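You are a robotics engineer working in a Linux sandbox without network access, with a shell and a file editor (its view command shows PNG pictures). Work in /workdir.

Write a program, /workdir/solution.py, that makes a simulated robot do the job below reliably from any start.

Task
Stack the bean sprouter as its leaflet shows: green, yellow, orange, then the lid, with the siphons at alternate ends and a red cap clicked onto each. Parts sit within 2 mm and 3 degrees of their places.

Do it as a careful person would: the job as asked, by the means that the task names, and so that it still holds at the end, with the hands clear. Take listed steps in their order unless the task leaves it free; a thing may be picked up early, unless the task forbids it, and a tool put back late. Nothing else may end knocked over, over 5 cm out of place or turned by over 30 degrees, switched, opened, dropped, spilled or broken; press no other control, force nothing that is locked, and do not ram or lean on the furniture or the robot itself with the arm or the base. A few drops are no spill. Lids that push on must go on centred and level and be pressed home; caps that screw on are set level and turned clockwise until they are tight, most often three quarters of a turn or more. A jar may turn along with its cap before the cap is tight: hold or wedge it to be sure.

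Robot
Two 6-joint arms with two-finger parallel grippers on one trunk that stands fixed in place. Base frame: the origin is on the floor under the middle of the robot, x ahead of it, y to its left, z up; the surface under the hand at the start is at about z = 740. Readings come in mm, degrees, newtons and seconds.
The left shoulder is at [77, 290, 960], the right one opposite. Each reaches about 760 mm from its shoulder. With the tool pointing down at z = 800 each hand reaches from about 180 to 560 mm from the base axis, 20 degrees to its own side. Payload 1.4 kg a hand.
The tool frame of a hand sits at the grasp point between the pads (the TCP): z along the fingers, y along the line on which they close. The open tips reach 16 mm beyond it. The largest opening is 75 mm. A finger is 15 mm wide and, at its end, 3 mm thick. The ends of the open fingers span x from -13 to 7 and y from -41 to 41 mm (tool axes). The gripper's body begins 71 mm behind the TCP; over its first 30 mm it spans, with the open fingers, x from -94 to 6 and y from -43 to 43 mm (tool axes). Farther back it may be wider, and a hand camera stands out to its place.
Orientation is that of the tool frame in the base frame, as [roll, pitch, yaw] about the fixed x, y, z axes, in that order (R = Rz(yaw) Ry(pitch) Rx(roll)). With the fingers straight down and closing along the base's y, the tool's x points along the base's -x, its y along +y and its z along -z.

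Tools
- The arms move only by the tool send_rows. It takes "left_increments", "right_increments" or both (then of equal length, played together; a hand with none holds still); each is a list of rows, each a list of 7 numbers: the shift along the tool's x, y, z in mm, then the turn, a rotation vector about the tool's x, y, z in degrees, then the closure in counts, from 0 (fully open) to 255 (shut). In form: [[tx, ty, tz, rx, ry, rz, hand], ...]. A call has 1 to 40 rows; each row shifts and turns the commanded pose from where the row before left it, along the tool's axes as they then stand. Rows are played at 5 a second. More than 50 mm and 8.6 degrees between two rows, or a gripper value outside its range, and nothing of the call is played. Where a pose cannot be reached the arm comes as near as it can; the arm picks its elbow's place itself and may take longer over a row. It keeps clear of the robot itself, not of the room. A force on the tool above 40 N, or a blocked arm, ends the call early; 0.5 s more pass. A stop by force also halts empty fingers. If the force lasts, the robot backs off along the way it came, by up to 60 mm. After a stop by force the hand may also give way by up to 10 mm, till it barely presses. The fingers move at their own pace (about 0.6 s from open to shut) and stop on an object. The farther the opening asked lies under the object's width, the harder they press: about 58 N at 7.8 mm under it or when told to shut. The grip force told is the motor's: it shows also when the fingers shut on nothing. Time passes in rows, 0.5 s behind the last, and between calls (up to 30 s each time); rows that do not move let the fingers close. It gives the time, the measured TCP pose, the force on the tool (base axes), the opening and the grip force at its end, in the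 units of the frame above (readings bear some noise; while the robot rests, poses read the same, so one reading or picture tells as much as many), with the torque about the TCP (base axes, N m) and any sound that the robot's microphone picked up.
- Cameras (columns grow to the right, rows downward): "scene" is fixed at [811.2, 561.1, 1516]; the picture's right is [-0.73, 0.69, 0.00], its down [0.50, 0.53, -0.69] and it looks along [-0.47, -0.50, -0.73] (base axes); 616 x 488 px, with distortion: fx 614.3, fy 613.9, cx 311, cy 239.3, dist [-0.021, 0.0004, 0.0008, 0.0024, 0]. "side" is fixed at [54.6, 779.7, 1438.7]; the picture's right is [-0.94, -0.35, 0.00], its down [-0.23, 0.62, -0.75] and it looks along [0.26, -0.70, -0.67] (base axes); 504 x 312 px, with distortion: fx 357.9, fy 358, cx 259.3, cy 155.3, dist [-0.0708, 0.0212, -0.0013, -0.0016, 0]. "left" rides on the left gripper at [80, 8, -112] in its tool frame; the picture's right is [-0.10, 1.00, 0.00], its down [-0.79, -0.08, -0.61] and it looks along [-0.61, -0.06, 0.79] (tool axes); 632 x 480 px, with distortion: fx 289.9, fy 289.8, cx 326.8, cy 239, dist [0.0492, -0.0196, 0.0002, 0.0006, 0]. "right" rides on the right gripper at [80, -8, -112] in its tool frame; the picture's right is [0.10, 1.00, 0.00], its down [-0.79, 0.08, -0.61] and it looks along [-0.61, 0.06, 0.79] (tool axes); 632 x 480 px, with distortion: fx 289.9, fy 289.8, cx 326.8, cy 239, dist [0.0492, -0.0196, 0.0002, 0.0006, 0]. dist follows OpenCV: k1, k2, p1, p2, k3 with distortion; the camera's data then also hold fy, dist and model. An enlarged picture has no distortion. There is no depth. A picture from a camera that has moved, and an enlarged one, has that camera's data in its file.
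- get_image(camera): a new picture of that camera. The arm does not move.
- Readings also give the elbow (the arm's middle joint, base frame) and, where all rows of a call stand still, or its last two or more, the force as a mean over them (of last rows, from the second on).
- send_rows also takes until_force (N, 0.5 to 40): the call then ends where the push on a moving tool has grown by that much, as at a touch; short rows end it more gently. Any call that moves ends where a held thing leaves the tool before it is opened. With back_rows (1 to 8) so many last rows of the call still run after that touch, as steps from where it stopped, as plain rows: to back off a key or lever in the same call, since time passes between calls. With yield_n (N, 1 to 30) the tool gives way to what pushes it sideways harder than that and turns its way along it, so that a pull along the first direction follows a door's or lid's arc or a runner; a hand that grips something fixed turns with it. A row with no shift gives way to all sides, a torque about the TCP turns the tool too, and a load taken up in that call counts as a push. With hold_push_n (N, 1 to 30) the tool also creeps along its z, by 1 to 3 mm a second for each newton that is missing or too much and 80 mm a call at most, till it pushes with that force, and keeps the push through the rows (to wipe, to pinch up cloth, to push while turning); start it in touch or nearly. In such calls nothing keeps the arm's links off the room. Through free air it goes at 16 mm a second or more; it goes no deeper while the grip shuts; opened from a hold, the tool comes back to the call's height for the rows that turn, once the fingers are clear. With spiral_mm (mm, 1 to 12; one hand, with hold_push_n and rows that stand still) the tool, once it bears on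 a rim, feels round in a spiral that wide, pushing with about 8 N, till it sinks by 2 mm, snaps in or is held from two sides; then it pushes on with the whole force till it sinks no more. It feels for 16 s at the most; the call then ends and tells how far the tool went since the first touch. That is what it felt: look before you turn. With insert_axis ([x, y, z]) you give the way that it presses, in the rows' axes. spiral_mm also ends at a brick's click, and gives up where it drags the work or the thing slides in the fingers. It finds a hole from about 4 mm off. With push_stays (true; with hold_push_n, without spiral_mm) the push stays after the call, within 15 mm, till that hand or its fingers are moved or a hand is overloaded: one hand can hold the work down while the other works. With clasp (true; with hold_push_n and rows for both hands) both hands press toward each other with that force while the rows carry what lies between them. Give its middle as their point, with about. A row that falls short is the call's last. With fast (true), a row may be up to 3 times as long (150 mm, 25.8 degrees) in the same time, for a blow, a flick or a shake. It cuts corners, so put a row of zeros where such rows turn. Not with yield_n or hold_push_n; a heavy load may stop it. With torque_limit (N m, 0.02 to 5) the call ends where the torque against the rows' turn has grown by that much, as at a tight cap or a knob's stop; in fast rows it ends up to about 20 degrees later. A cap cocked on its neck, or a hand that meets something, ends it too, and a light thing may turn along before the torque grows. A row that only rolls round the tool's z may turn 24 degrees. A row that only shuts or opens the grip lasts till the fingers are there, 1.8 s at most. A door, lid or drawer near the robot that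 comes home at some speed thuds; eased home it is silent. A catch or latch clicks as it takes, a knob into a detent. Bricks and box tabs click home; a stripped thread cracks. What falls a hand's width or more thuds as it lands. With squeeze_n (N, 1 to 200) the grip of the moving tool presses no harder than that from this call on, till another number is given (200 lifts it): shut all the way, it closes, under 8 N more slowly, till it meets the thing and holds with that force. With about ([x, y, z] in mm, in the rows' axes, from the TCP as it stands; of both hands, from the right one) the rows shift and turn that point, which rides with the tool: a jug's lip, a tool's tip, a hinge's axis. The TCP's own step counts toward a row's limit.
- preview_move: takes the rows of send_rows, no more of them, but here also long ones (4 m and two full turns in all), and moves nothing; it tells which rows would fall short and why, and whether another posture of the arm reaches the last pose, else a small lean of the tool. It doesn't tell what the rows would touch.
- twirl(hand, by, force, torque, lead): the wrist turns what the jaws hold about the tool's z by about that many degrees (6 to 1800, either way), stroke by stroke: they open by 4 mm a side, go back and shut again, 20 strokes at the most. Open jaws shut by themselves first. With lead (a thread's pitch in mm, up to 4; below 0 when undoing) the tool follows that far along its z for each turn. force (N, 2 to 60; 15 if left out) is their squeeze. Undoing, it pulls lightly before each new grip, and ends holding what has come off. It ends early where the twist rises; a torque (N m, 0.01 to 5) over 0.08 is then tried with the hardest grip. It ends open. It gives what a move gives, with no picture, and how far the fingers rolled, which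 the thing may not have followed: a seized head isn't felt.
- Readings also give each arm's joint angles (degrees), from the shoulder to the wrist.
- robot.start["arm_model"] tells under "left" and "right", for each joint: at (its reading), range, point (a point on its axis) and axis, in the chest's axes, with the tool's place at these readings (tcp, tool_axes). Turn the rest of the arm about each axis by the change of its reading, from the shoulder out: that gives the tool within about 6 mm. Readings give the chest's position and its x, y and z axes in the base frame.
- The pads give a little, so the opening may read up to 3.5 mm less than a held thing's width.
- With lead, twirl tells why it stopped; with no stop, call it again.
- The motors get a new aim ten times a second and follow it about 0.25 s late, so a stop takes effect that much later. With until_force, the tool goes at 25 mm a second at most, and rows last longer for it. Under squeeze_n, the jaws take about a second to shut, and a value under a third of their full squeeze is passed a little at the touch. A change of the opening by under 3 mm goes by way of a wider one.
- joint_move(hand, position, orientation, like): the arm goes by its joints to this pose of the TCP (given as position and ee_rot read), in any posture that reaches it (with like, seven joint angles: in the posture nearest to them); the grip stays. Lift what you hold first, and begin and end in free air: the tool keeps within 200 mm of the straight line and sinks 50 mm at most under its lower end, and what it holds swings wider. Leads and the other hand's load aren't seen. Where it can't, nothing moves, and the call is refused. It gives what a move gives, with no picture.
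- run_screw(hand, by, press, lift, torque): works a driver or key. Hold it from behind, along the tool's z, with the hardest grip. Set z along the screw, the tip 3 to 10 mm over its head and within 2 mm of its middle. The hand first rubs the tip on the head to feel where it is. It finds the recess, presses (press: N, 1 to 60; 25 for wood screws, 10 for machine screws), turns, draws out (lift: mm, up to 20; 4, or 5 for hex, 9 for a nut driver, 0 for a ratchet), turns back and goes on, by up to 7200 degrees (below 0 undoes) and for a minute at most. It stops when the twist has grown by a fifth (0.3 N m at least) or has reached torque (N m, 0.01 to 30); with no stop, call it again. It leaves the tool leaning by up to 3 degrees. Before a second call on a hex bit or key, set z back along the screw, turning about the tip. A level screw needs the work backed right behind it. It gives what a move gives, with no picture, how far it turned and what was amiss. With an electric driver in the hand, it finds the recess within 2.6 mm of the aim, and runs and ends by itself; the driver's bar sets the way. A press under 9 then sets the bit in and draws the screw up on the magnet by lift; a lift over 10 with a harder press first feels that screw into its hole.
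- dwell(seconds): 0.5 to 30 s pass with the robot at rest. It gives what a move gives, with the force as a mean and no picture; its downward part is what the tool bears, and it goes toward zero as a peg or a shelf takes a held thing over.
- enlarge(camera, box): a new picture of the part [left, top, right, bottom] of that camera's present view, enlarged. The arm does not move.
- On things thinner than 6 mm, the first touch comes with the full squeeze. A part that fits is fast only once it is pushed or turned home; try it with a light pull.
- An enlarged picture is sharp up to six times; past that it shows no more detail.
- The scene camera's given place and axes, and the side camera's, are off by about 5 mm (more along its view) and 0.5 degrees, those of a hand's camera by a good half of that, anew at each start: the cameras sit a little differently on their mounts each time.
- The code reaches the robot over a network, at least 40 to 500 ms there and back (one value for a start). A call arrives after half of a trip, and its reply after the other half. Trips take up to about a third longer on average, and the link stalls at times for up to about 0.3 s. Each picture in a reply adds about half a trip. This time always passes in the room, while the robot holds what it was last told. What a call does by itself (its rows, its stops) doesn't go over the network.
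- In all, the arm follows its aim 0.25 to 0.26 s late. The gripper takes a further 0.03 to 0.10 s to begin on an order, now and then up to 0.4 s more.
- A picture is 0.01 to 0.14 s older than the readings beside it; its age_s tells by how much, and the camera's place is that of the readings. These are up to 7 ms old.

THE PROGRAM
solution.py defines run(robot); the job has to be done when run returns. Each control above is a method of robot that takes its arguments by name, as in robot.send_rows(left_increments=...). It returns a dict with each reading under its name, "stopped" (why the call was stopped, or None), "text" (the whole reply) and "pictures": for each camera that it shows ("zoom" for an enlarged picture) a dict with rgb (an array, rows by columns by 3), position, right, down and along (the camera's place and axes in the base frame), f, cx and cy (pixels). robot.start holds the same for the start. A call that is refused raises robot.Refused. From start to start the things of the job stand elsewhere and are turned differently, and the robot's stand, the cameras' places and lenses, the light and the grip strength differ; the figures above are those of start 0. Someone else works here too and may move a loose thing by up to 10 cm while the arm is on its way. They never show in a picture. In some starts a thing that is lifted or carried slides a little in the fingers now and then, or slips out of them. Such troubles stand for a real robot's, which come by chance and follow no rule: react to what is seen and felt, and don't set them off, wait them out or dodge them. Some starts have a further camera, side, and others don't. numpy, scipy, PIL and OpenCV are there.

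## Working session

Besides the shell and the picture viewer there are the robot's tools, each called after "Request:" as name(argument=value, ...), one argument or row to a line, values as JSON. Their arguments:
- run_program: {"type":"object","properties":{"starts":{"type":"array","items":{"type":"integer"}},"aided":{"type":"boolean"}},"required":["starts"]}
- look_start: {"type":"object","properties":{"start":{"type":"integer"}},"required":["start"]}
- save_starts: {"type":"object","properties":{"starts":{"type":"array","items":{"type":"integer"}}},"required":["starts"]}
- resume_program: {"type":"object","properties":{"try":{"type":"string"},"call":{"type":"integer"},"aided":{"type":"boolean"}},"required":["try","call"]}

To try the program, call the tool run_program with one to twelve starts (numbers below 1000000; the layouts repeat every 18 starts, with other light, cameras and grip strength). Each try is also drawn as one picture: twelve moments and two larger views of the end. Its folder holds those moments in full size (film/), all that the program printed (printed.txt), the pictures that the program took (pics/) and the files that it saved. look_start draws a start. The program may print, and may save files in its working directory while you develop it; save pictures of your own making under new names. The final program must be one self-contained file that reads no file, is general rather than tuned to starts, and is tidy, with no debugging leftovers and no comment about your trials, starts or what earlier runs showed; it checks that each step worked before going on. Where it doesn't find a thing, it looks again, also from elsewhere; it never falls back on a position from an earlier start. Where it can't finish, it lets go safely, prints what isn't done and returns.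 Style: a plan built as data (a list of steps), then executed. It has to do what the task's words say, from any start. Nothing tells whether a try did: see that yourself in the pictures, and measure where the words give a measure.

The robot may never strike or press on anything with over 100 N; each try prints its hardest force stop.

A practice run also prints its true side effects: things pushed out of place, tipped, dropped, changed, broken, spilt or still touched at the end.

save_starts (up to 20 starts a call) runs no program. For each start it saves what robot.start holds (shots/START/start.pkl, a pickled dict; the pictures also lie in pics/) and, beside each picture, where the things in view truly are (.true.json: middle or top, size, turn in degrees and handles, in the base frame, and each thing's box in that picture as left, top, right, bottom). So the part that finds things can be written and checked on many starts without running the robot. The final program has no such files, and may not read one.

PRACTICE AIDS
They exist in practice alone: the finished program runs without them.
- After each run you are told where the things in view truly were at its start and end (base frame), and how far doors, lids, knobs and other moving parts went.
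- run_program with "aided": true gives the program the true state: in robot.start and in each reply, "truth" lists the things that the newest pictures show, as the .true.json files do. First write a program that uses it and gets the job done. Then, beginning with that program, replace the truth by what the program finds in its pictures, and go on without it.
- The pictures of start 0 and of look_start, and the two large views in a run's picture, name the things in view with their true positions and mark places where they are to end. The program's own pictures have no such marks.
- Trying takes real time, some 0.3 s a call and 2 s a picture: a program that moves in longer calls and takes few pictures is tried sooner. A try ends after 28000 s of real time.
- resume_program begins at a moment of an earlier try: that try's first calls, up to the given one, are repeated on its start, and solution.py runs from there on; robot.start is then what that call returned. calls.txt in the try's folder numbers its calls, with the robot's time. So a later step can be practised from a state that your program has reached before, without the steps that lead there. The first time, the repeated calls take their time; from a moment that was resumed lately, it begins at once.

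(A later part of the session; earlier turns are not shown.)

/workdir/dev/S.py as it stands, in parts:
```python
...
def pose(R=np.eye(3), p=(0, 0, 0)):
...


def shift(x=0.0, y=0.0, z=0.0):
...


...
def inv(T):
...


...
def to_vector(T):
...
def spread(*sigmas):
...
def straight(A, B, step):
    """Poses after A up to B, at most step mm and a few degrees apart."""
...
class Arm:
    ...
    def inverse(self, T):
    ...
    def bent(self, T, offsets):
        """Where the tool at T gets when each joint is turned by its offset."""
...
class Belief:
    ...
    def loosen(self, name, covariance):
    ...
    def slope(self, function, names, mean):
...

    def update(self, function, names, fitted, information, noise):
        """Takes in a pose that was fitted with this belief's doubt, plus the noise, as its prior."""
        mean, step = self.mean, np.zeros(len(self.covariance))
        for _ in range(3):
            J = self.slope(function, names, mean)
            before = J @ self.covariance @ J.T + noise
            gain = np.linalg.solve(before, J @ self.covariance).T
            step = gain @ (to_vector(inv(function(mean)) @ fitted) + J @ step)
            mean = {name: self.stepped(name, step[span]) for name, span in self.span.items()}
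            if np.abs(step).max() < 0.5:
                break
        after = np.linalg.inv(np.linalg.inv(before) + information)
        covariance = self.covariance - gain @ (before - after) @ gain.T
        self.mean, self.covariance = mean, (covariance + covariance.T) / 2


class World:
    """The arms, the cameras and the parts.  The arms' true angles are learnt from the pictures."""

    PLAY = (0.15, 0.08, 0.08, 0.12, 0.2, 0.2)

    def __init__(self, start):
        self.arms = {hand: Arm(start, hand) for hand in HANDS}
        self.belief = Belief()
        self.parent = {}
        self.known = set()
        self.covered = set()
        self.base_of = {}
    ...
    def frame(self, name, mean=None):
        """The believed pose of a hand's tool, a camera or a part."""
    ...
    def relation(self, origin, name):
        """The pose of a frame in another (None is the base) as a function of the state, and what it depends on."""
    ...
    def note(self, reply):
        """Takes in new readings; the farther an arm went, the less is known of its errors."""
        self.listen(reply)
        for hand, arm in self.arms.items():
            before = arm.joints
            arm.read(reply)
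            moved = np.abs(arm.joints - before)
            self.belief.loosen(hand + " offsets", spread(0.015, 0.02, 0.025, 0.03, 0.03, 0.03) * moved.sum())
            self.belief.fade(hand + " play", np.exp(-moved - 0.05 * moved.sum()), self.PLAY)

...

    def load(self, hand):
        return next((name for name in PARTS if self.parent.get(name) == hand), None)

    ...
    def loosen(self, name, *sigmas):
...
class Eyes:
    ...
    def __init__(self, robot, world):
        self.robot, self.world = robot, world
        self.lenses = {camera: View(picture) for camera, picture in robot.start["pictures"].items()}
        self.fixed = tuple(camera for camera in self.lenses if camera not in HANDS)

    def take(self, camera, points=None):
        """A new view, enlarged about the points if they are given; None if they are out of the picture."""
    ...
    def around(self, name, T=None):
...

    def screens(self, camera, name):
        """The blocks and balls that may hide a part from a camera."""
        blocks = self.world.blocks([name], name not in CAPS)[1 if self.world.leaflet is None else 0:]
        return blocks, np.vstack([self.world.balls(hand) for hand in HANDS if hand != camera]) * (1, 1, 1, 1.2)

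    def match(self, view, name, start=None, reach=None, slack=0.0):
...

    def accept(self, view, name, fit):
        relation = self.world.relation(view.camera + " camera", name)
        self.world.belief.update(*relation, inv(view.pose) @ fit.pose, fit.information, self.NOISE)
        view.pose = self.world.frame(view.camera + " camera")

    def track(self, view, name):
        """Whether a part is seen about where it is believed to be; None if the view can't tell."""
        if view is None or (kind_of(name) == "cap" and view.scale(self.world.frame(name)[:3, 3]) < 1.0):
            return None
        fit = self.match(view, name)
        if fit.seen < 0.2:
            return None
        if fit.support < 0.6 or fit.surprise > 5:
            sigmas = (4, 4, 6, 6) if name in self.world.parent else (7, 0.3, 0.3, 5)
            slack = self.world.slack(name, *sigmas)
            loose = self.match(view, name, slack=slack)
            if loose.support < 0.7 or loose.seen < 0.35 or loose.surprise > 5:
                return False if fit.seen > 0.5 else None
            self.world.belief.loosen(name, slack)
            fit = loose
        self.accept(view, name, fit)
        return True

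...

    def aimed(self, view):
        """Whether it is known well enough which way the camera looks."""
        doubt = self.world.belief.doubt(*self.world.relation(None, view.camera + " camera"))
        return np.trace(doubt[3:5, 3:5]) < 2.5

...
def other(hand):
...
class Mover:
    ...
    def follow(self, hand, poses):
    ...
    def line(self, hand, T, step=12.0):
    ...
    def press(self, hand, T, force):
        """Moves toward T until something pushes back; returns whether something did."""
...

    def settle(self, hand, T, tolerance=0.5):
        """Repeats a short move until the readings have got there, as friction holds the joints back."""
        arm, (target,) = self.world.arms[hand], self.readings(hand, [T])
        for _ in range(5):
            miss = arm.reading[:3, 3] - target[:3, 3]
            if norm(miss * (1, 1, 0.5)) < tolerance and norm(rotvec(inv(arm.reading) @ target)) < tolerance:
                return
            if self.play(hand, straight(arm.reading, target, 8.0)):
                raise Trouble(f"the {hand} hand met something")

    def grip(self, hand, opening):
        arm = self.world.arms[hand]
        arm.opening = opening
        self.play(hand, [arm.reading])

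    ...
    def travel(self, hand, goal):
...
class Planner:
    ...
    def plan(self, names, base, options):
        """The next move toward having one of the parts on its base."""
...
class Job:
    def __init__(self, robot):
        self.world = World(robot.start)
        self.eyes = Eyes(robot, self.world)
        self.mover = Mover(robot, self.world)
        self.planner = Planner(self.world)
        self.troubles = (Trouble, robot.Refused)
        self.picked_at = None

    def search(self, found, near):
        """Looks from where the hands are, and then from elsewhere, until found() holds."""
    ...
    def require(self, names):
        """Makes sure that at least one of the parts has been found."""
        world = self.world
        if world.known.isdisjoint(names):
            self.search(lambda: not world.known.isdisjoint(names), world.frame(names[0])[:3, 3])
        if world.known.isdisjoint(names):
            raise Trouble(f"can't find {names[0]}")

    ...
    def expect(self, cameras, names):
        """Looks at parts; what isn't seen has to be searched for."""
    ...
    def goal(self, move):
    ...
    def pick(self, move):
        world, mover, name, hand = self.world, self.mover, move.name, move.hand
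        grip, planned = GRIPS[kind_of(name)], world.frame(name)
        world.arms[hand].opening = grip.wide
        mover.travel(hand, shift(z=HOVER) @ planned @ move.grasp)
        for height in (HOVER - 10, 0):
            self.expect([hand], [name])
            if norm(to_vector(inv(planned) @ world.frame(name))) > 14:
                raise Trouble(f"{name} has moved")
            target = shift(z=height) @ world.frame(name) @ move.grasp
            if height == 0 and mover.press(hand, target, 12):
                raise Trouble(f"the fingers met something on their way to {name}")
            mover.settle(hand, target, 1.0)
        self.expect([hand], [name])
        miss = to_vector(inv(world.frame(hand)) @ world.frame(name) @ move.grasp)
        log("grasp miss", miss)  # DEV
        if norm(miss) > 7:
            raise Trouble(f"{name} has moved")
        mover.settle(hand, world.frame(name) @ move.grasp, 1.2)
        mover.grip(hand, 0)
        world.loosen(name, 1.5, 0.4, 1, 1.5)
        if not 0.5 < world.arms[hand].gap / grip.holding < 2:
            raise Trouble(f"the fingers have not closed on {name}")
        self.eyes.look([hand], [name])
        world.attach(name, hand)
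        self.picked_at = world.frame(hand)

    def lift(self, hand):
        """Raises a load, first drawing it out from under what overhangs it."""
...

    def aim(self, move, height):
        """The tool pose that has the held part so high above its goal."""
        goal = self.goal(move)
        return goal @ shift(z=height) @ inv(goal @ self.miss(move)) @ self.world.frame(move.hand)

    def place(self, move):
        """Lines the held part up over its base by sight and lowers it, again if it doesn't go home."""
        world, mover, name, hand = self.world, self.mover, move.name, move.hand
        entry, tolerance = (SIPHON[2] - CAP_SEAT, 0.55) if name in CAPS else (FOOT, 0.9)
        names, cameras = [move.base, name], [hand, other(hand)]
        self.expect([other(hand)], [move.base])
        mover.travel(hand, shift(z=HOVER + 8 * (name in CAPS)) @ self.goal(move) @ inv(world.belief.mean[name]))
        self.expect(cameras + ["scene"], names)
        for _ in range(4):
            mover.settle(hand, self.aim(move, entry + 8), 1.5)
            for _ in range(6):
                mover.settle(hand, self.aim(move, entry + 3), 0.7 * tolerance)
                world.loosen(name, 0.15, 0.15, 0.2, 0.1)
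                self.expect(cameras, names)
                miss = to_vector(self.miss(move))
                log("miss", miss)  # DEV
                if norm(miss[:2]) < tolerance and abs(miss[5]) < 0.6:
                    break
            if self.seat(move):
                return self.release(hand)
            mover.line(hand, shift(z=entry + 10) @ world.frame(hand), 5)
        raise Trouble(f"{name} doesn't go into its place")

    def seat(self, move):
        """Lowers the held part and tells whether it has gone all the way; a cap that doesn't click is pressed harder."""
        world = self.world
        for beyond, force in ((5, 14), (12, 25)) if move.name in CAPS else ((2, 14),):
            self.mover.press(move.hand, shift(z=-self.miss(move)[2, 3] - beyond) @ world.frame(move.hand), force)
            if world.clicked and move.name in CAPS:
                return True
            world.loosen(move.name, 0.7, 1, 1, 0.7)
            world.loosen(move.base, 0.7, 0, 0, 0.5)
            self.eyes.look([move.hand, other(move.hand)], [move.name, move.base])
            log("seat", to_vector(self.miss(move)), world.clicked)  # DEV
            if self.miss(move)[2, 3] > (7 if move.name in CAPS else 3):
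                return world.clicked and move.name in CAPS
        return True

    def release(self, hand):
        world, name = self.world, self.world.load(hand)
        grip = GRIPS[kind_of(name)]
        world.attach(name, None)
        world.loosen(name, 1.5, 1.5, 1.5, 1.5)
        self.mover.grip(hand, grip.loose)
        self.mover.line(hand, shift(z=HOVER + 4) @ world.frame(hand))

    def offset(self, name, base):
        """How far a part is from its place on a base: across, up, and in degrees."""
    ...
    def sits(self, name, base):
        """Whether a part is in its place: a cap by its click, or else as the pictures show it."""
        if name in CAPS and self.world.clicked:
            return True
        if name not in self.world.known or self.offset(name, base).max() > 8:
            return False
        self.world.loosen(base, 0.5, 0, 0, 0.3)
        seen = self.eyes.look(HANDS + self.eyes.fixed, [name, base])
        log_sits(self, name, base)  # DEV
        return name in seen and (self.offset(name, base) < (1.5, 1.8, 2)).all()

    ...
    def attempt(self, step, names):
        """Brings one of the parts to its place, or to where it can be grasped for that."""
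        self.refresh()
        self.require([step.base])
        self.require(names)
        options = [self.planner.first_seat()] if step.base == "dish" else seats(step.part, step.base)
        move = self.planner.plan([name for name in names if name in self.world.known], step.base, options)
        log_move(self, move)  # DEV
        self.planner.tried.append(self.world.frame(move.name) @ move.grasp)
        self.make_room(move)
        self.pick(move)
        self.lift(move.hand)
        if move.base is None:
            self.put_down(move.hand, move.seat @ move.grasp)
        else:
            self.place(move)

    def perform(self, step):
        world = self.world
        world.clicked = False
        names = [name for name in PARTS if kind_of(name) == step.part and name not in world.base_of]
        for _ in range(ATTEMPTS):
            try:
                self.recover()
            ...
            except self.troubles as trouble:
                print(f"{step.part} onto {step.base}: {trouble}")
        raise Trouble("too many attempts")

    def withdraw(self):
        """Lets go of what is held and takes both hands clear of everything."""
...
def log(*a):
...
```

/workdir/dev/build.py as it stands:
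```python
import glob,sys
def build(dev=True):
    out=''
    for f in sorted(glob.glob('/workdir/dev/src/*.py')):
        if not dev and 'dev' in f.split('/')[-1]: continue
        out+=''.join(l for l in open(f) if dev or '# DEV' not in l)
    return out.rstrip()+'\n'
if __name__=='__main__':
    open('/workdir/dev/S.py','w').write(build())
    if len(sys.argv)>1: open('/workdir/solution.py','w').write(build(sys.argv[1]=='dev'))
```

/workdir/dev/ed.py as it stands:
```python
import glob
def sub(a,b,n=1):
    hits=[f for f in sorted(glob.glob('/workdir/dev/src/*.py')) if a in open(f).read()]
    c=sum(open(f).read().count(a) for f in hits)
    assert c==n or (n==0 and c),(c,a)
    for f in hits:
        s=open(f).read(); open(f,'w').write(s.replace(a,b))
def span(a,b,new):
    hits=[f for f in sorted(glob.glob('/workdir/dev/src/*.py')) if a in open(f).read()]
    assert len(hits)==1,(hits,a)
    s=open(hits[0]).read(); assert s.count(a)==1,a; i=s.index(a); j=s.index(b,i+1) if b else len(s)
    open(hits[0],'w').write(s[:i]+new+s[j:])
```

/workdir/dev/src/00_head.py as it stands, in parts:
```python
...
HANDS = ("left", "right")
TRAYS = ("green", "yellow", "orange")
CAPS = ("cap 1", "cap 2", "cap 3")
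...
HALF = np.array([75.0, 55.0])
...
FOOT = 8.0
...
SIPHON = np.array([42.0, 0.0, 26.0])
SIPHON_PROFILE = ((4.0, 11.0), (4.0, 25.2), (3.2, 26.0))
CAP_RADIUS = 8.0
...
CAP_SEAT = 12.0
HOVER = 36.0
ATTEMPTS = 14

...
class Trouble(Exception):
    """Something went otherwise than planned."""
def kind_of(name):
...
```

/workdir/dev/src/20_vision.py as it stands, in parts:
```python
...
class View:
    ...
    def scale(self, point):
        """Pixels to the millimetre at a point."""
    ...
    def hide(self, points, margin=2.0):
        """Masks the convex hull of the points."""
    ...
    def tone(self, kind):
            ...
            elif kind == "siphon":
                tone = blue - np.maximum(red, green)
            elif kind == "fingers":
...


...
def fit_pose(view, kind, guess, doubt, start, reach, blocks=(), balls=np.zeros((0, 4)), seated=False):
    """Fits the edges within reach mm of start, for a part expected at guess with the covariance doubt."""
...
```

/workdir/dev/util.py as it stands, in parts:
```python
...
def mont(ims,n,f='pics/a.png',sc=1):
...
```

View /workdir/pics/a.png

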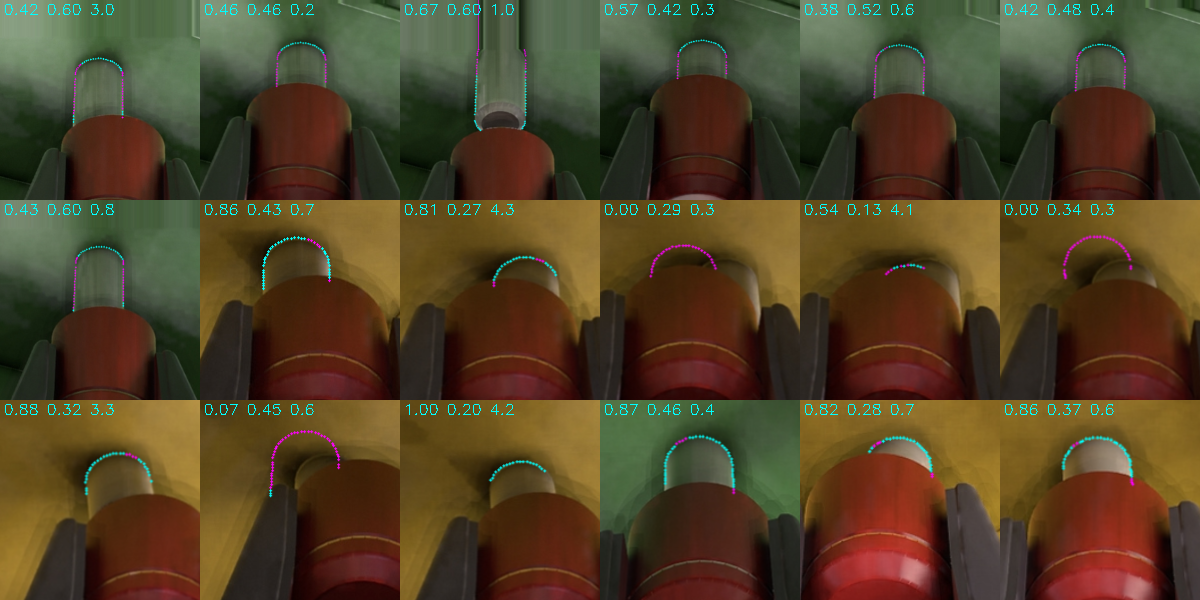

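```bash
cd /workdir/dev && python3 - <<'EOF'
from ed import *
sub("tone = blue - np.maximum(red, green)","tone = 3 * blue - 1.5 * np.maximum(red, green)")
sub("SIPHON_PROFILE = ((4.0, 11.0), (4.0, 25.2), (3.2, 26.0))","SIPHON_PROFILE = ((3.95, 11.0), (3.95, 25.2), (3.2, 26.0))")
span('''    def screens(self, camera, name):''','''    def accept(self''','''    def match(self, view, name, start=None, reach=None, slack=0.0, kind=None):
        """Fits a part, or with kind a piece of it, leaving out what the other parts and the arms hide."""
        world = self.world
        view.pose, guess = world.frame(view.camera + " camera"), world.frame(name)
        doubt = self.doubt(view, name) + slack
        reach = reach or min(1.5 + 2.5 * math.sqrt(np.trace(doubt[:3, :3])), 22)
        blocks = world.blocks([] if kind else [name], not kind and name not in CAPS)[world.leaflet is None:]
        balls = np.vstack([world.balls(hand) for hand in HANDS if hand != view.camera]) * (1, 1, 1, 1.2)
        return fit_pose(view, kind or kind_of(name), guess, doubt, guess if start is None else start, reach,
                        blocks, balls, name in world.base_of)

''')
span('''    def track(self, view, name):''','''    def aimed(self''','''    def track(self, view, name, kind=None):
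        """Whether a part is seen about where it is believed to be; None if the view can't tell.

        Where the fit is poor, it is tried whether an arm has given way, and then whether the part has shifted too.
        """
        world = self.world
        if view is None or (name in CAPS and view.scale(world.frame(name)[:3, 3]) < 1.0):
            return None
        function, names = world.relation(view.camera + " camera", name)
        arms = {source: spread(0.4, 0.3, 0.4, 1, 1, 0.7) for source in names if source.endswith("offsets")}
        shifted = {name: world.slack(name, *((3, 3, 5, 5) if name in world.parent else (7, 0.3, 0.3, 5)))}
        best, chosen = self.match(view, name, kind=kind), {}
        if best.seen < 0.2:
            return None
        for slack in [arms] * bool(arms) + [{**arms, **shifted}] * (not kind):
            if best.support < 0.85 or best.surprise > 4:
                fit = self.match(view, name, slack=world.belief.effect(function, slack), kind=kind)
                if fit.seen > 0.3 and fit.support > max(best.support + 0.08 if best.surprise < 4 else 0, 0.68):
                    best, chosen = fit, slack
        if best.support < 0.6 or best.surprise > 5:
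            return False if best.seen > 0.5 else None
        for source, covariance in chosen.items():
            world.belief.loosen(source, covariance)
            log("    loosened", source, view.camera, kind or name)  # DEV
        self.shaken |= bool(chosen)
        self.accept(view, name, best)
        return True

    def look(self, cameras, names):
        """Looks closely at parts and returns those that some camera has seen."""
        caps, boxes = [name for name in names if name in CAPS], [name for name in names if name not in CAPS]
        sights = []
        for camera in cameras:
            if boxes:
                view = self.take(camera, np.vstack([self.around(name) for name in boxes]))
                sights += [(view, name, None) for name in boxes]
            for cap in caps:
                view = self.take(camera, np.vstack([self.around(cap), self.around(cap) - (0, 0, 12)]))
                sights += [(view, cap, None)] + [(view, name, "siphon") for name in boxes if cap in self.world.parent]
        for _ in range(2):
            self.shaken = False
            seen = {name for view, name, kind in sights if self.track(view, name, kind) and not kind}
            if not self.shaken or len(sights) == 1:
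                break
        return seen

''')
sub('''        self.robot, self.world = robot, world
        self.lenses''','''        self.robot, self.world = robot, world
        self.shaken = False
        self.lenses''')
sub('''    def update(self, function''','''    def effect(self, function, slack):
        """The doubt that loosening some entries would add to a pose."""
        J = self.slope(function, slack, self.mean)
        return sum(J[:, self.span[name]] @ covariance @ J[:, self.span[name]].T for name, covariance in slack.items())

    def update(self, function''')
sub("spread(0.015, 0.02, 0.025, 0.03, 0.03, 0.03)","spread(0.02, 0.025, 0.035, 0.055, 0.05, 0.04)")
sub("PLAY = (0.15, 0.08, 0.08, 0.12, 0.2, 0.2)","PLAY = (0.15, 0.08, 0.1, 0.25, 0.25, 0.25)")
span('''    def settle(self, hand, T''','''    def grip(self''','''    def settle(self, hand, T, tolerance):
        """Repeats a short move until the readings have got there, as friction holds the joints back."""
        for _ in range(4):
            if norm((self.world.frame(hand) - T)[:3, 3] * (1, 1, 0.7)) < tolerance:
                return
            self.line(hand, T, 8)

    def approach(self, hand, T, tolerance):
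        """Comes down to T with a run-up that moves every joint the same way each time, so that friction repeats."""
        arm = self.world.arms[hand]
        ways = np.sign(arm.inverse(shift(z=20) @ T) - arm.inverse(T) + (1, 0, 0, 0, 1, 1))
        run_up = [arm.bent(shift(z=height) @ T, ways * bias)
                  for height, bias in ((15, 1.2), (15, 1.2), (12, 0.6), (9, 0), (6, 0), (3, 0), (0, 0))]
        for _ in range(6):
            now = self.world.frame(hand)
            self.follow(hand, straight(now, shift(z=max(T[2, 3] + 15 - now[2, 3], 0)) @ now, 7) + run_up)
            if norm((self.world.frame(hand) - T)[:3, 3] * (1, 1, 0.4)) < tolerance:
                return

''')
span('''    def place(self, move):''','''    def release(self''','''    def place(self, move):
        """Lines the held part up over its base by sight and lowers it, again if it doesn't go home."""
        world, name, hand = self.world, move.name, move.hand
        self.expect([other(hand)], [move.base])
        self.mover.travel(hand, shift(z=HOVER + 8 * (name in CAPS)) @ self.goal(move) @ inv(world.belief.mean[name]))
        self.expect([hand, other(hand), "scene"], [move.base, name])
        for count in range(PROBES):
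            radius = min(0.25 * max(count - 2, 0), 1.6 if name in CAPS else 1.0)
            self.line_up(move, radius * np.array([math.cos(2.4 * count), math.sin(2.4 * count)]))
            if self.enter(move, 0.9 + 0.1 * count) and (name not in CAPS or self.click(move)):
                return self.release(hand)
        raise Trouble(f"{name} doesn't go into its place")

    def line_up(self, move, aside):
        """Holds the part just above where it enters its base."""
        for count in range(5):
            self.mover.approach(move.hand, self.aim(move, (*aside, ENTRY[kind_of(move.name)] + 2.5)), 0.6)
            self.world.loosen(move.name, 0.15, 0.15, 0.3, 0.1)
            self.expect([move.hand, other(move.hand)], [move.base, move.name])
            miss = to_vector(self.miss(move))
            log("miss", miss)  # DEV
            if norm(miss[:2] - aside) < 0.7 + 0.1 * count and abs(miss[5]) < 0.7:
                return

    def enter(self, move, tolerance):
        """Lowers the part by a short stroke, which presses only lightly where it catches; tells whether it went in."""
        world, name, hand = self.world, move.name, move.hand
        entry = ENTRY[kind_of(name)]
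        depth = self.miss(move)[2, 3] - (entry - 6 if name in CAPS else -1)
        self.mover.line(hand, shift(z=-depth) @ world.frame(hand), 3)
        if name not in CAPS or self.miss(move)[2, 3] > entry - 4.5:
            world.loosen(name, 0.5, 0.7, 1, 0.5)
            world.loosen(move.base, 0.4, 0, 0, 0.3)
            self.eyes.look([hand, other(hand)], [move.base, name])
        miss = to_vector(self.miss(move))
        log("enter", miss)  # DEV
        return miss[2] < entry - 3 if name in CAPS else miss[2] < 3 and norm(miss[:2]) < tolerance

    def click(self, move):
        """Presses a cap that is on its siphon, harder if it doesn't click; tells whether it can be let go."""
        world = self.world
        for beyond, force in ((4, 15), (12, 25)):
            self.mover.press(move.hand, shift(z=-self.miss(move)[2, 3] - beyond) @ world.frame(move.hand), force)
            if not world.clicked:
                world.loosen(move.name, 0.7, 1, 1.5, 0.7)
                self.eyes.look([move.hand, other(move.hand)], [move.base, move.name])
                log("unclicked", to_vector(self.miss(move)))  # DEV
            if world.clicked or self.miss(move)[2, 3] > 10:
                return world.clicked
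        return True

''')
sub('''    def aim(self, move, height):
        """The tool pose that has the held part so high above its goal."""''','''    def aim(self, move, offset):
        """The tool pose that has the held part so far from its goal."""''')
sub("return goal @ shift(z=height) @ inv(goal","return goal @ shift(*offset) @ inv(goal")
sub("HOVER = 36.0\n",'ENTRY = {"cap": SIPHON[2] - CAP_SEAT, **{kind: FOOT for kind in TRAYS + ("lid",)}}\nHOVER = 36.0\nPROBES = 14\n')
sub('''        move = self.planner.plan([name for name in names if name in self.world.known], step.base, options)
''','''        names = [name for name in names if name in self.world.known]
        inside = [name for name in names if self.world.holds(step.base, name)]
        move = self.planner.plan(inside or names, step.base, options)
''')
sub('''        self.lift(move.hand)
        if move.base is None:
''','''        if move.name in CAPS and move.base and self.offset(move.name, move.base)[0] < 5:
            self.click(move)
            return self.release(move.hand)
        self.lift(move.hand)
        if move.base is None:
''')
sub('''    def load(self, hand):''','''    def holds(self, tray, name):
        """Whether a part's middle is over a tray's floor."""
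        return (np.abs((inv(self.frame(tray)) @ self.frame(name))[:2, 3]) < HALF).all()

    def load(self, hand):''')
sub("(self.offset(name, base) < (1.5, 1.8, 2)).all()","(self.offset(name, base) < (1.5, 1 if name in CAPS else 1.8, 2)).all()")
sub("mover.settle(hand, target, 1.0)","mover.settle(hand, target, 1.5)")
sub("mover.settle(hand, world.frame(name) @ move.grasp, 1.2)","mover.settle(hand, world.frame(name) @ move.grasp, 1.8)")
sub('''        if world.known.isdisjoint(names):
            raise Trouble(f"can't find {names[0]}")''','''        if world.known.isdisjoint(names):
            self.fruitless += 1
            raise Trouble(f"can't find {names[0]}")''')
sub("        self.picked_at = None\n","        self.picked_at = None\n        self.fruitless = 0\n")
sub('''                print(f"{step.part} onto {step.base}: {trouble}")
''','''                print(f"{step.part} onto {step.base}: {trouble}")
                if self.fruitless == 2:
                    break
''')
sub("        self.planner.tried.append","        self.planner.tried.append")
EOF
python3 build.py dev; cat > sm <<'EOF'
#!/bin/bash
# compact summary of a run
for r in "$@"; do echo "== $r"; W=260 /workdir/dev/lg $r 0 99999 'fit#|  rows|preview|siphon [gyo]|missing set|grasp m|leaflet|loosened' | sed -E 's/^[0-9]+ miss \[(\S+) (\S+) .*/(\1 \2)/; s/^[0-9]+ enter \[(\S+ \S+ \S+).*/E[\1]/; s/ base .* lean/ lean/; s/ q \[.*//; s/^[0-9]+ sits [a-z]+( [0-9])? (\[[^]]*\]).*/S\2/' | tr '\n' ' ' | sed -E 's/([0-9]+ (MOVE|PRINT))/\n\1/g' | cut -c1-${W:-260} | sed '/^$/d'; echo; done
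EOF
chmod +x sm
```

```text
(no output)
```

Request:
run_program(
  starts=[1,2],
  aided=true,
)

```text
start 1: the program ran to its end; ended at 714 s after 549 calls; force stops 0; side effects: none; picture: runs/019_start1/film.png
truly, at the start (base frame, mm): sprouter drip dish middle [476.0, -39.0, 763.0], turned -167.0 degrees; green seed tray middle [293.0, 165.0, 762.0], turned -97.0 degrees; yellow seed tray middle [440.0, -337.0, 762.0], turned 178.0 degrees; orange seed tray middle [485.0, 204.0, 762.0], turned 108.0 degrees; sprouter lid middle [307.0, -167.0, 756.0], turned -95.0 degrees; siphon cap middle [235.0, 60.0, 750.0], turned -2.0 degrees; siphon cap middle [248.0, -13.0, 750.0], turned 37.0 degrees; siphon cap middle [323.0, 7.0, 750.0], turned -93.0 degrees; cone disc middle [264.0, -475.0, 771.0], turned -90.0 degrees; cone disc middle [354.0, -475.0, 771.0], turned -90.0 degrees; red sealing ring middle [454.0, -470.0, 761.0], turned -90.0 degrees; cone disc middle [264.0, -570.0, 771.0], turned -90.0 degrees; cone disc middle [354.0, -570.0, 771.0], turned -90.0 degrees; drying board middle [364.0, -570.0, 760.0], turned -90.0 degrees; drum hood middle [454.0, -570.0, 777.0], turned -90.0 degrees; white parting disc middle [354.0, -665.0, 781.0], turned -90.0 degrees
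truly, at the end (base frame, mm): sprouter drip dish middle [528.0, 67.0, 815.0], turned -170.0 degrees; green seed tray middle [492.0, 61.0, 815.0], turned 10.0 degrees; yellow seed tray middle [390.0, 61.0, 762.0], turned -167.0 degrees; orange seed tray middle [361.0, -41.0, 789.0], turned 84.0 degrees; sprouter lid middle [303.0, -173.0, 756.0], turned -96.0 degrees; siphon cap middle [349.0, 52.0, 763.0], turned -122.0 degrees; siphon cap middle [491.0, 61.0, 857.0], turned -80.0 degrees; siphon cap middle [310.0, 10.0, 748.0], turned -83.0 degrees; sprouter leaflet middle [695.0, -36.0, 873.0], turned -96.0 degrees; red sealing ring middle [454.0, -470.0, 761.0], turned -90.0 degrees
orange onto yellow: orange has left the fingers
orange onto yellow: orange has left the fingers
cap onto orange: cap 2 not seen where expected
cap onto orange: can't find orange
cap onto orange: can't find orange
Giving up: too many attempts
Not done: cap onto orange
Not done: lid onto orange

start 2: the program ran to its end; ended at 1257 s after 1101 calls; force stops 0; side effects: none; picture: runs/019_start2/film.png
truly, at the start (base frame, mm): sprouter drip dish middle [550.0, 112.0, 763.0], turned 176.0 degrees; green seed tray middle [401.0, 333.0, 762.0], turned 97.0 degrees; yellow seed tray middle [622.0, -164.0, 762.0], turned -5.0 degrees; orange seed tray middle [565.0, 273.0, 762.0], turned 82.0 degrees; sprouter lid middle [446.0, -177.0, 756.0], turned -91.0 degrees; siphon cap middle [434.0, 48.0, 750.0], turned 173.0 degrees; siphon cap middle [351.0, 177.0, 750.0], turned 21.0 degrees; siphon cap middle [462.0, -5.0, 750.0], turned -63.0 degrees; cone disc middle [364.0, -375.0, 771.0], turned -90.0 degrees; cone disc middle [454.0, -375.0, 771.0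], turned -90.0 degrees; red sealing ring middle [554.0, -370.0, 761.0], turned -90.0 degrees; cone disc middle [364.0, -470.0, 771.0], turned -90.0 degrees; cone disc middle [454.0, -470.0, 771.0], turned -90.0 degrees; drying board middle [464.0, -470.0, 760.0], turned -90.0 degrees
truly, at the end (base frame, mm): sprouter drip dish middle [337.0, -210.0, 768.0], turned 83.0 degrees; green seed tray middle [332.0, -209.0, 805.0], turned 83.0 degrees; yellow seed tray middle [314.0, 5.0, 815.0], turned -128.0 degrees; orange seed tray middle [449.0, 41.0, 762.0], turned -13.0 degrees; sprouter lid middle [449.0, -236.0, 756.0], turned -78.0 degrees; siphon cap middle [442.0, 113.0, 748.0], turned -148.0 degrees; siphon cap middle [337.0, -167.0, 805.0], turned -62.0 degrees; siphon cap middle [314.0, 5.0, 857.0], turned 156.0 degrees; sprouter leaflet middle [805.0, 164.0, 873.0], turned -78.0 degrees; cone disc middle [454.0, -375.0, 771.0], turned -90.0 degrees; cone disc middle [364.0, -375.0, 771.0], turned -90.0 degrees
cap onto orange: the fingers met something on their way to cap 2
cap onto orange: the fingers met something on their way to cap 2
cap onto orange: the fingers met something on their way to cap 2
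cap onto orange: cap 2 doesn't go into its place
cap onto orange: can't find orange
cap onto orange: can't find orange
Giving up: too many attempts
Not done: cap onto orange
Not done: lid onto orange
```

```bash
cd /workdir; dev/sm 19_1 19_2
```

```text
== 19_1
24 MOVE green left cost 1.1 lean 10 (-1.9 -0.3) (-0.8 0.6) (-0.2 -0.1) E[0.4 -0.9 2.3] (-0.3 -0.4) E[-0.1 -0.1 1.8] S[0.2 1 0.4] 
79 MOVE cap 3 right cost 2.9 lean 20 (-1.3 1.2) (-0.8 0) E[-1 0.3 8.3] 
129 MOVE yellow right cost 1.1 lean 10 (0.5 1.1) (-0.3 1) (0.2 -0.1) E[-0.2 0 0.4] S[0.3 0.1 0.4] 
175 MOVE cap 1 right cost 1.6 lean 0 (0.5 -1.2) (-1.3 -1.1) (0 0) E[1 0.2 7.1] 
228 MOVE orange left cost 2.2 lean 20 
247 PRINT orange onto yellow: orange has left the fingers 
251 MOVE orange left cost 2.8 lean 20 
262 PRINT orange onto yellow: orange has left the fingers 
266 MOVE orange left cost 3.4 lean 20 (0 0.3) E[0.1 -0.3 3.5] (0.1 -0.1) E[0.5 0 0.7] S[0.6 0.5 0.3] 
313 MOVE cap 2 right cost 2.9 lean 20 
344 PRINT cap onto orange: cap 2 not seen where expected 366 missing {'orange'} 370 missing {'orange'} 376 missing {'orange'} 382 missing {'orange'} 388 missing {'orange'} 393 missing {'orange'} 398 missing {'orange'} 403 missing {'orange'} 408 missing {'orang
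454 PRINT cap onto orange: can't find orange 461 missing {'orange'} 465 missing {'orange'} 470 missing {'orange'} 475 missing {'orange'} 480 missing {'orange'} 485 missing {'orange'} 490 missing {'orange'} 495 missing {'orange'} 500 missing {'orange'} 505 miss
545 PRINT cap onto orange: can't find orange 
545 PRINT Giving up: too many attempts 
549 PRINT Not done: cap onto orange 
549 PRINT Not done: lid onto orange 

== 19_2
19 MOVE green left cost 1.7 lean 20 (-0.4 -0.6) E[-0.7 -0.9 0.6] (1.5 -0.1) (-0.2 -0.9) (-0.1 -0.6) E[-0.6 -0.8 0.7] (0.5 -0.5) (-0.7 0.1) E[-0.8 -0.8 0.6] (0.5 0.2) E[-0.7 -0.4 0.4] S[0.4 0.9 0.3] 
102 MOVE cap 1 left cost 2 lean 10 (0.5 0.7) (0.4 0.1) E[0 0.2 8.9] 
156 MOVE yellow right cost 5 lean 30 (0.1 0.9) (0.5 0.8) (0.4 -0.6) E[0.2 1 0.5] (1.7 0.7) (0 -0.3) E[0.5 0.4 2.3] S[0.8 0.5 0.1] 
215 MOVE cap 3 left cost 4.3 lean 30 (-0.5 -0.4) E[-0.7 -0.5 9.2] 
256 MOVE orange left cost 3.1 lean 30 (-0.7 -0.7) (0.1 0) E[-0.2 -0.1 1.2] S[0.2 0.7 0.2] 
299 MOVE cap 2 left cost 5.1 lean 30 
313 PRINT cap onto orange: the fingers met something on their way to cap 2 
318 MOVE cap 2 left cost 4.8 lean 30 
327 PRINT cap onto orange: the fingers met something on their way to cap 2 
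332 MOVE cap 2 left cost 5.3 lean 30 
341 PRINT cap onto orange: the fingers met something on their way to cap 2 
346 MOVE cap 2 left cost 5.5 lean 10 (-0.8 -1) (0 -0.2) E[1.4 3.2 14.3] (1.6 1.5) (-0.8 -3.4) (-0.1 1.5) (0.3 0.7) E[1.5 4.1 14.5] (1.1 1.7) (-0.5 -2.2) (0 0.6) E[0.9 3.8 14.5] (-0.5 0.2) E[0.8 3 14.3] (-0.1 -0.7) (-0.2 1) (-1.5 -1.4) (0.9 1.3) (0.9 0.2) E[2 4
818 PRINT cap onto orange: cap 2 doesn't go into its place 849 missing {'orange'} 854 missing {'orange'} 862 missing {'orange'} 870 missing {'orange'} 878 missing {'orange'} 884 missing {'orange'} 891 missing {'orange'} 897 missing {'orange'} 905 missing {'ora
970 PRINT cap onto orange: can't find orange 980 missing {'orange'} 986 missing {'orange'} 993 missing {'orange'} 1000 missing {'orange'} 1007 missing {'orange'} 1014 missing {'orange'} 1021 missing {'orange'} 1027 missing {'orange'} 1035 missing {'orange'} 10
1097 PRINT cap onto orange: can't find orange 
1097 PRINT Giving up: too many attempts 
1101 PRINT Not done: cap onto orange 
1101 PRINT Not done: lid onto orange 
```

```bash
cd /workdir && W=200 dev/lg 19_1 313 341 'loosened|sup 0.[89].* seen 1' | awk '!/fit#/ || ++n%3==0'; ls runs/019_start1/film runs/019_start2/film | tr '\n' ' '; ls runs/019_start1/pics | grep -E '^3[1-4][0-9]_.*png' | tr '\n' ' '
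```

```text
313 MOVE cap 2 right cost 2.9 base orange grasp [-2.1 -3.6 22] lean 20 q [49 35 113 13 86 -11] [30 50 54 55 91 3] to [512.2 -39.9 862.8] off [-0.8 0.8 -1 4.6 2 -2.1]
315 rows left 10 [410.1 156.8 1011.6] F [3.5 0.3 1.1] gap 18.6 
317 rows right 24 [315.5 14.7 804.9] F [0.8 0 1] gap 34.6 
319 rows right 2 [313.4 19.1 793] F [-0.9 -1.3 0.5] gap 34.6 
321 rows right 9 [312.8 21.2 769] F [-0.1 0.7 1.1] gap 34.6 
322 grasp miss [0.5 0.5 1.2 -0.2 0.1 -0.2]
323 rows right 1 [312.3 21.2 768] F [-1.4 -2.8 0.8] gap 14.5 
324 fit#650 right cap sup 0.92 seen 0.53 sur 0.8 sc 7.8 d [0.5 1 -0.3 0 -0.2 0] true [324 7 751] -93 tilt 0 err [-5.1 -5.9 -0.9]
325 rows right 9 [311.6 20.3 816.4] F [0.1 0.5 -2.3] gap 14.5 
327 fit#653 left orange sup 0.82 seen 0.99 sur 1.9 sc 2.8 d [-0.5 1.2 -8.3 0.8 0.4 0.1] true [477 -39 872] 13 tilt 0 err [-6.9 -9.2 -7.7]
330 rows right 25 [511.7 -15.1 937] F [-4.1 -3 -1.8] gap 14.5 
336 fit#656 right cap sup 0.69 seen 0.52 sur 0.4 sc 7.9 d [-0.1 0 0 -0.2 0.2 0] true [515 -24 921] -126 tilt 1 err [-2.5 -9.7 -0.8]
336 fit#659 left orange sup 0.82 seen 0.96 sur 0.6 sc 2.8 d [0 -0.3 -0.1 0 0 -0.1] true [477 -39 872] 13 tilt 0 err [-6.1 -10.7 0.5]
336 fit#662 left cap sup 0.97 seen 0.32 sur 3.5 sc 4.9 d [-1 -1.6 2 1.1 -0.9 -0.1] true [515 -24 921] -126 tilt 1 err [-6.3 -10.5 1.3]
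336 fit#665 scene orange sup 0.71 seen 0.65 sur 0.3 sc 2.3 d [-0.3 -0.2 0 0.1 0.1 0] true [477 -39 872] 13 tilt 0 err [-6.2 -10.5 0.5]
336 fit#668 scene cap sup 0.86 seen 0.21 sur 0.4 sc 4 d [0.5 -0.8 -0.2 0.3 0.9 -0.1] true [515 -24 921] -126 tilt 1 err [-5.9 -11.3 0.8]
337 rows right 7 [513.9 -22.3 904.5] F [3.9 2.1 3.7] gap 14.5 
338 rows right 10 [514.3 -20.3 904.6] F [4.9 2.5 4.1] gap 14.5 
runs/019_start1/film: 00_0s.png 01_63s.png 02_186s.png 03_339s.png 04_505s.png 05_541s.png 06_592s.png 07_621s.png 08_643s.png 09_665s.png 10_690s.png 11_714s.png  runs/019_start2/film: 00_0s.png 01_134s.png 02_323s.png 03_726s.png 04_1073s.png 05_1122s.png 06_1142s.png 07_1165s.png 08_1195s.png 09_1227s.png 10_1236s.png 11_1257s.png 310_zoom.png 311_zoom.png 316_zoom.png 317_zoom.png 318_zoom.png 325_zoom.png 326_zoom.png 329_zoom.png 330_zoom.png 335_zoom.png 336_zoom.png 338_zoom.png 339_zoom.png 342_zoom.png 344_zoom.png 345_zoom.png 346_zoom.png 347_left.png 348_right.png 349_scene.png 
```

View /workdir/runs/019_start2/film.png

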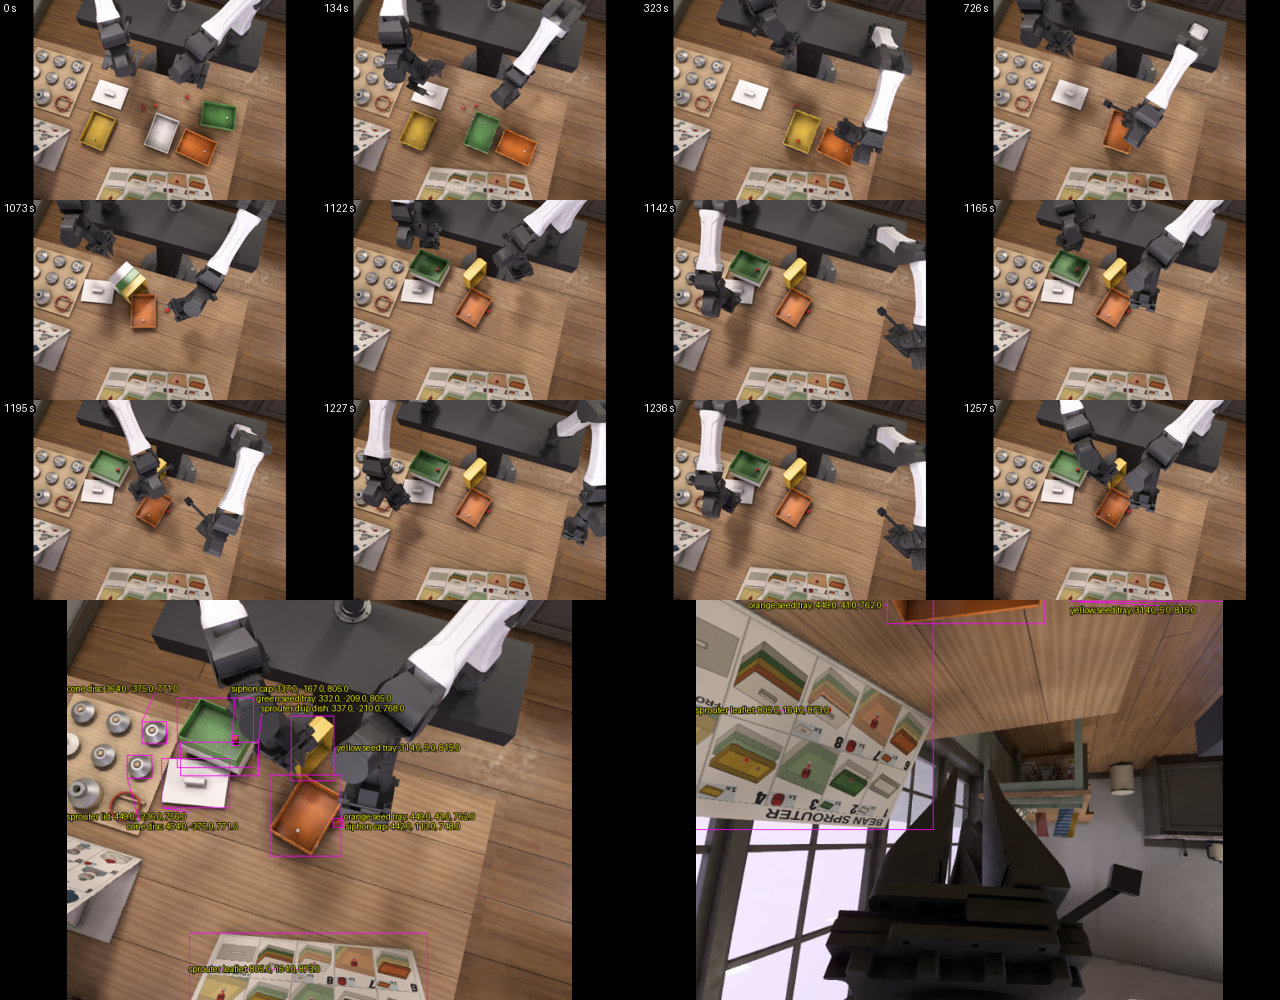

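```bash
cd /workdir; W=170 dev/lg 19_1 339 362 'loosened' | awk '!/fit#/ || ++n%6==1'; echo; W=170 dev/lg 19_2 299 400 'loosened|fit#|preview' | grep -E "MOVE|stopped|enter|miss|^3[6-9]"; python3 - <<'EOF'
import sys; sys.path.insert(0,'dev')
from util import *
d='runs/019_start1/pics/'
fs=[d+f'{n}_zoom.png' for n in (338,339,342,344)]
d='runs/019_start2/pics/'
import os
g=sorted((int(f.split('_')[0]),f) for f in os.listdir(d) if f.endswith('zoom.png'))
fs+=[d+f for n,f in g if 385<n<420][:4]
mont([cv2.imread(f)[...,::-1] for f in fs],4,sc=.55)
EOF
```

```text
342 fit#670 right orange sup 0.71 seen 0.55 sur 1.2 sc 2.1 d [1.9 1.3 0.5 0 -0.4 -0.1] true [477 -39 872] 13 tilt 0 err [-4.5 -8.7 1]
342 fit#676 right siphon sup 0.21 seen 0.71 sur 1.9 sc 8.7 d [3.5 -8.6 -0.1 -1.1 -0.5 -0.8] 
342 fit#682 left cap sup 0.71 seen 0.45 sur 0.5 sc 4.8 d [1.4 2.8 -1.8 -0.2 0.1 0.1] true [517 -29 886] -126 tilt 1 err [-5.4 -11.2 1.3]
342 fit#688 right cap sup 0.58 seen 0.53 sur 0.2 sc 7.8 d [0 0 0 -0.1 0 0] true [517 -29 886] -126 tilt 1 err [-8.7 -13.2 4.5]
342 fit#694 left orange sup 0.79 seen 0.89 sur 0.5 sc 2.8 d [0.6 -3 3 -0.4 -0.4 -0.3] true [477 -39 872] 13 tilt 0 err [-4.8 -13 3.5]
344 fit#700 scene cap sup 0.00 seen 0.21 sur 0.1 sc 3.9 d [0 0 0 0 0 0] true [517 -29 886] -126 tilt 1 err [-9 -13.3 4.6]
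344 PRINT cap onto orange: cap 2 not seen where expected
347 rows right 23 [316.4 17.2 800.2] F [-0.6 -2 0.3] gap 14.5 
348 fit#706 right cap sup 0.94 seen 0.50 sur 0.7 sc 1.9 d [0 0 -0.2 0.1 -0.1 0] true [327 3 782] -94 tilt 0 err [-9.4 -4.5 3.4]
349 rows right 2 [316 18.9 791.8] F [-2.2 -2.8 0.4] gap 14.5 
350 rows right 10 [326.3 28.2 784.4] F [-0.3 -1 -0.3] gap 14.5 stopped in row 7 (right hand): the force on the tool changed by as much as was asked; the commanded pose no
351 rows right 1 [325.3 27.5 784.2] F [-0.6 -0.1 -0.7] gap 25.3 
352 rows right 4 [322 24.2 819.7] F [-0.3 1 -3] gap 25.3 
354 fit#712 left cap sup 0.26 seen 1.00 sur 0.8 sc 5.8 d [0.6 1.2 3 15.4 -0.2 0.1] true [326 12 748] -105 tilt 88 err [-6.3 -12.4 -0.6]
354 fit#718 left cap sup 0.35 seen 1.00 sur 0.9 sc 5.6 d [0.6 5.2 -5 15.5 0.2 -0.1] true [326 12 748] -105 tilt 88 err [-3.6 -13.2 -0.6]
354 fit#724 left cap sup 0.38 seen 0.72 sur 0.3 sc 6 d [0.1 3 -3.9 1.4 0 0] true [326 12 748] -105 tilt 88 err [-6.2 -6.9 -0.1]
357 fit#730 right cap sup 0.15 seen 1.00 sur 0.5 sc 8.7 d [-0.2 0.2 -2.3 -7.4 0 0] true [326 12 748] -105 tilt 88 err [-10.2 -6.9 0.2]
357 fit#736 right cap sup 0.29 seen 1.00 sur 0.7 sc 7.8 d [1 -0.8 -1.5 -12.1 -0.2 -0.1] true [326 12 748] -105 tilt 88 err [-7.3 -2.8 -1]
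358 fit#742 scene lid sup 1.00 seen 0.24 sur 0 sc 0.6 d [0 0 0 0 0 0] true [306 -167 756] -96 tilt 0 err [-8.1 -6.6 1]
362 fit#748 side orange sup 0.04 seen 1.00 sur 0.1 sc 1.6 d [0 0 0 0 0 0] true [376 51 831] 12 tilt 63 err [95.2 -100.3 41.5]

299 MOVE cap 2 left cost 5.1 base orange grasp [-5.1 -1.4 21.2] lean 30 q [40 44 97 21 114 51] [26 34 85 33 100 18] to [513.2 102.8 863.2] off [1.1 -0.3 0.2 -1.7 -1.3 -0.
313 rows left 11 [444.3 54 787.3] F [-6.1 0.2 7.7] gap 34.4 stopped in row 7 (left hand): the force on the tool changed by as much as was asked; the commanded pose now li
318 MOVE cap 2 left cost 4.8 base orange grasp [-5.1 -1.4 21.2] lean 30 q [40 44 97 21 114 51] [25 35 83 33 100 18] to [517 103.5 863.2] off [1.2 -0.5 0.3 -1.6 -1.6 -0.3]
327 rows left 11 [443.7 51.3 788.4] F [-3.1 0.8 3.8] gap 34.2 stopped in row 5 (left hand): the force on the tool changed by as much as was asked; the commanded pose now 
332 MOVE cap 2 left cost 5.3 base orange grasp [-5.1 -1.4 21.2] lean 30 q [40 44 97 21 114 51] [26 35 83 34 101 19] to [517.6 101.9 863] off [1.2 -0.4 0.4 -1.6 -1.7 -0.3]
341 rows left 10 [442.1 49.1 788.1] F [-2.3 -0.3 3.6] gap 34.7 stopped in row 5 (left hand): the force on the tool changed by as much as was asked; the commanded pose now
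346 MOVE cap 2 left cost 5.5 base orange grasp [0 0.1 23.1] lean 10 q [42 70 48 69 97 -48] [16 50 57 70 81 104] to [517.7 99.5 862.8] off [1.1 -0.4 0.5 -1.7 -1.8 -0.3]
356 grasp miss [-0.4 -0.3 -0.7 -0.1 -0.2 -0.2]
366 rows left 39 [512.6 110.9 931.9] F [-3 1.2 -0.6] gap 14.6 
373 rows left 7 [514.9 110.6 894.9] F [5.6 -1.7 0.1] gap 14.6 
374 rows left 10 [514.4 109.3 898.3] F [-0.5 -0.4 1] gap 14.6 
375 rows left 9 [514.5 108.7 896.4] F [2.4 0 1.5] gap 14.6 
376 rows left 10 [512.9 110.1 896.1] F [1.3 0.1 0] gap 14.6 
377 rows left 10 [515.6 110.5 896.8] F [4.8 -1.9 -0.2] gap 14.6 
378 rows left 10 [514.9 109.3 896.8] F [4.3 -1.7 0.6] gap 14.6 
382 miss [-0.8 -1 14 -0.9 0.1 0]
383 rows left 10 [512.9 108.5 898.6] F [6.3 -1.4 0.8] gap 14.6 
384 rows left 10 [514 108.4 899.1] F [3.5 -1.1 1] gap 14.6 
388 miss [0 -0.2 16.5 -0.3 0 0]
389 rows left 3 [512.7 107.2 894.5] F [4.2 -1.5 5] gap 14.6 
393 enter [1.4 3.2 14.3 1.1 -0.1 0]
394 rows left 10 [515.3 112.1 893.2] F [3.5 -1.2 1.1] gap 14.6 
395 rows left 10 [514.9 108.2 897.8] F [2.1 -0.3 1.8] gap 14.6 
396 rows left 10 [512.8 109.8 895.8] F [3 -0.4 0.5] gap 14.6 
397 rows left 10 [514.7 108.5 898.4] F [2 -0.6 1] gap 14.6 
398 rows left 9 [514.6 109 896.9] F [2.5 -0.8 0.8] gap 14.6 
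399 rows left 10 [513.3 109.6 897.2] F [0.4 -0.3 0.2] gap 14.6 
```

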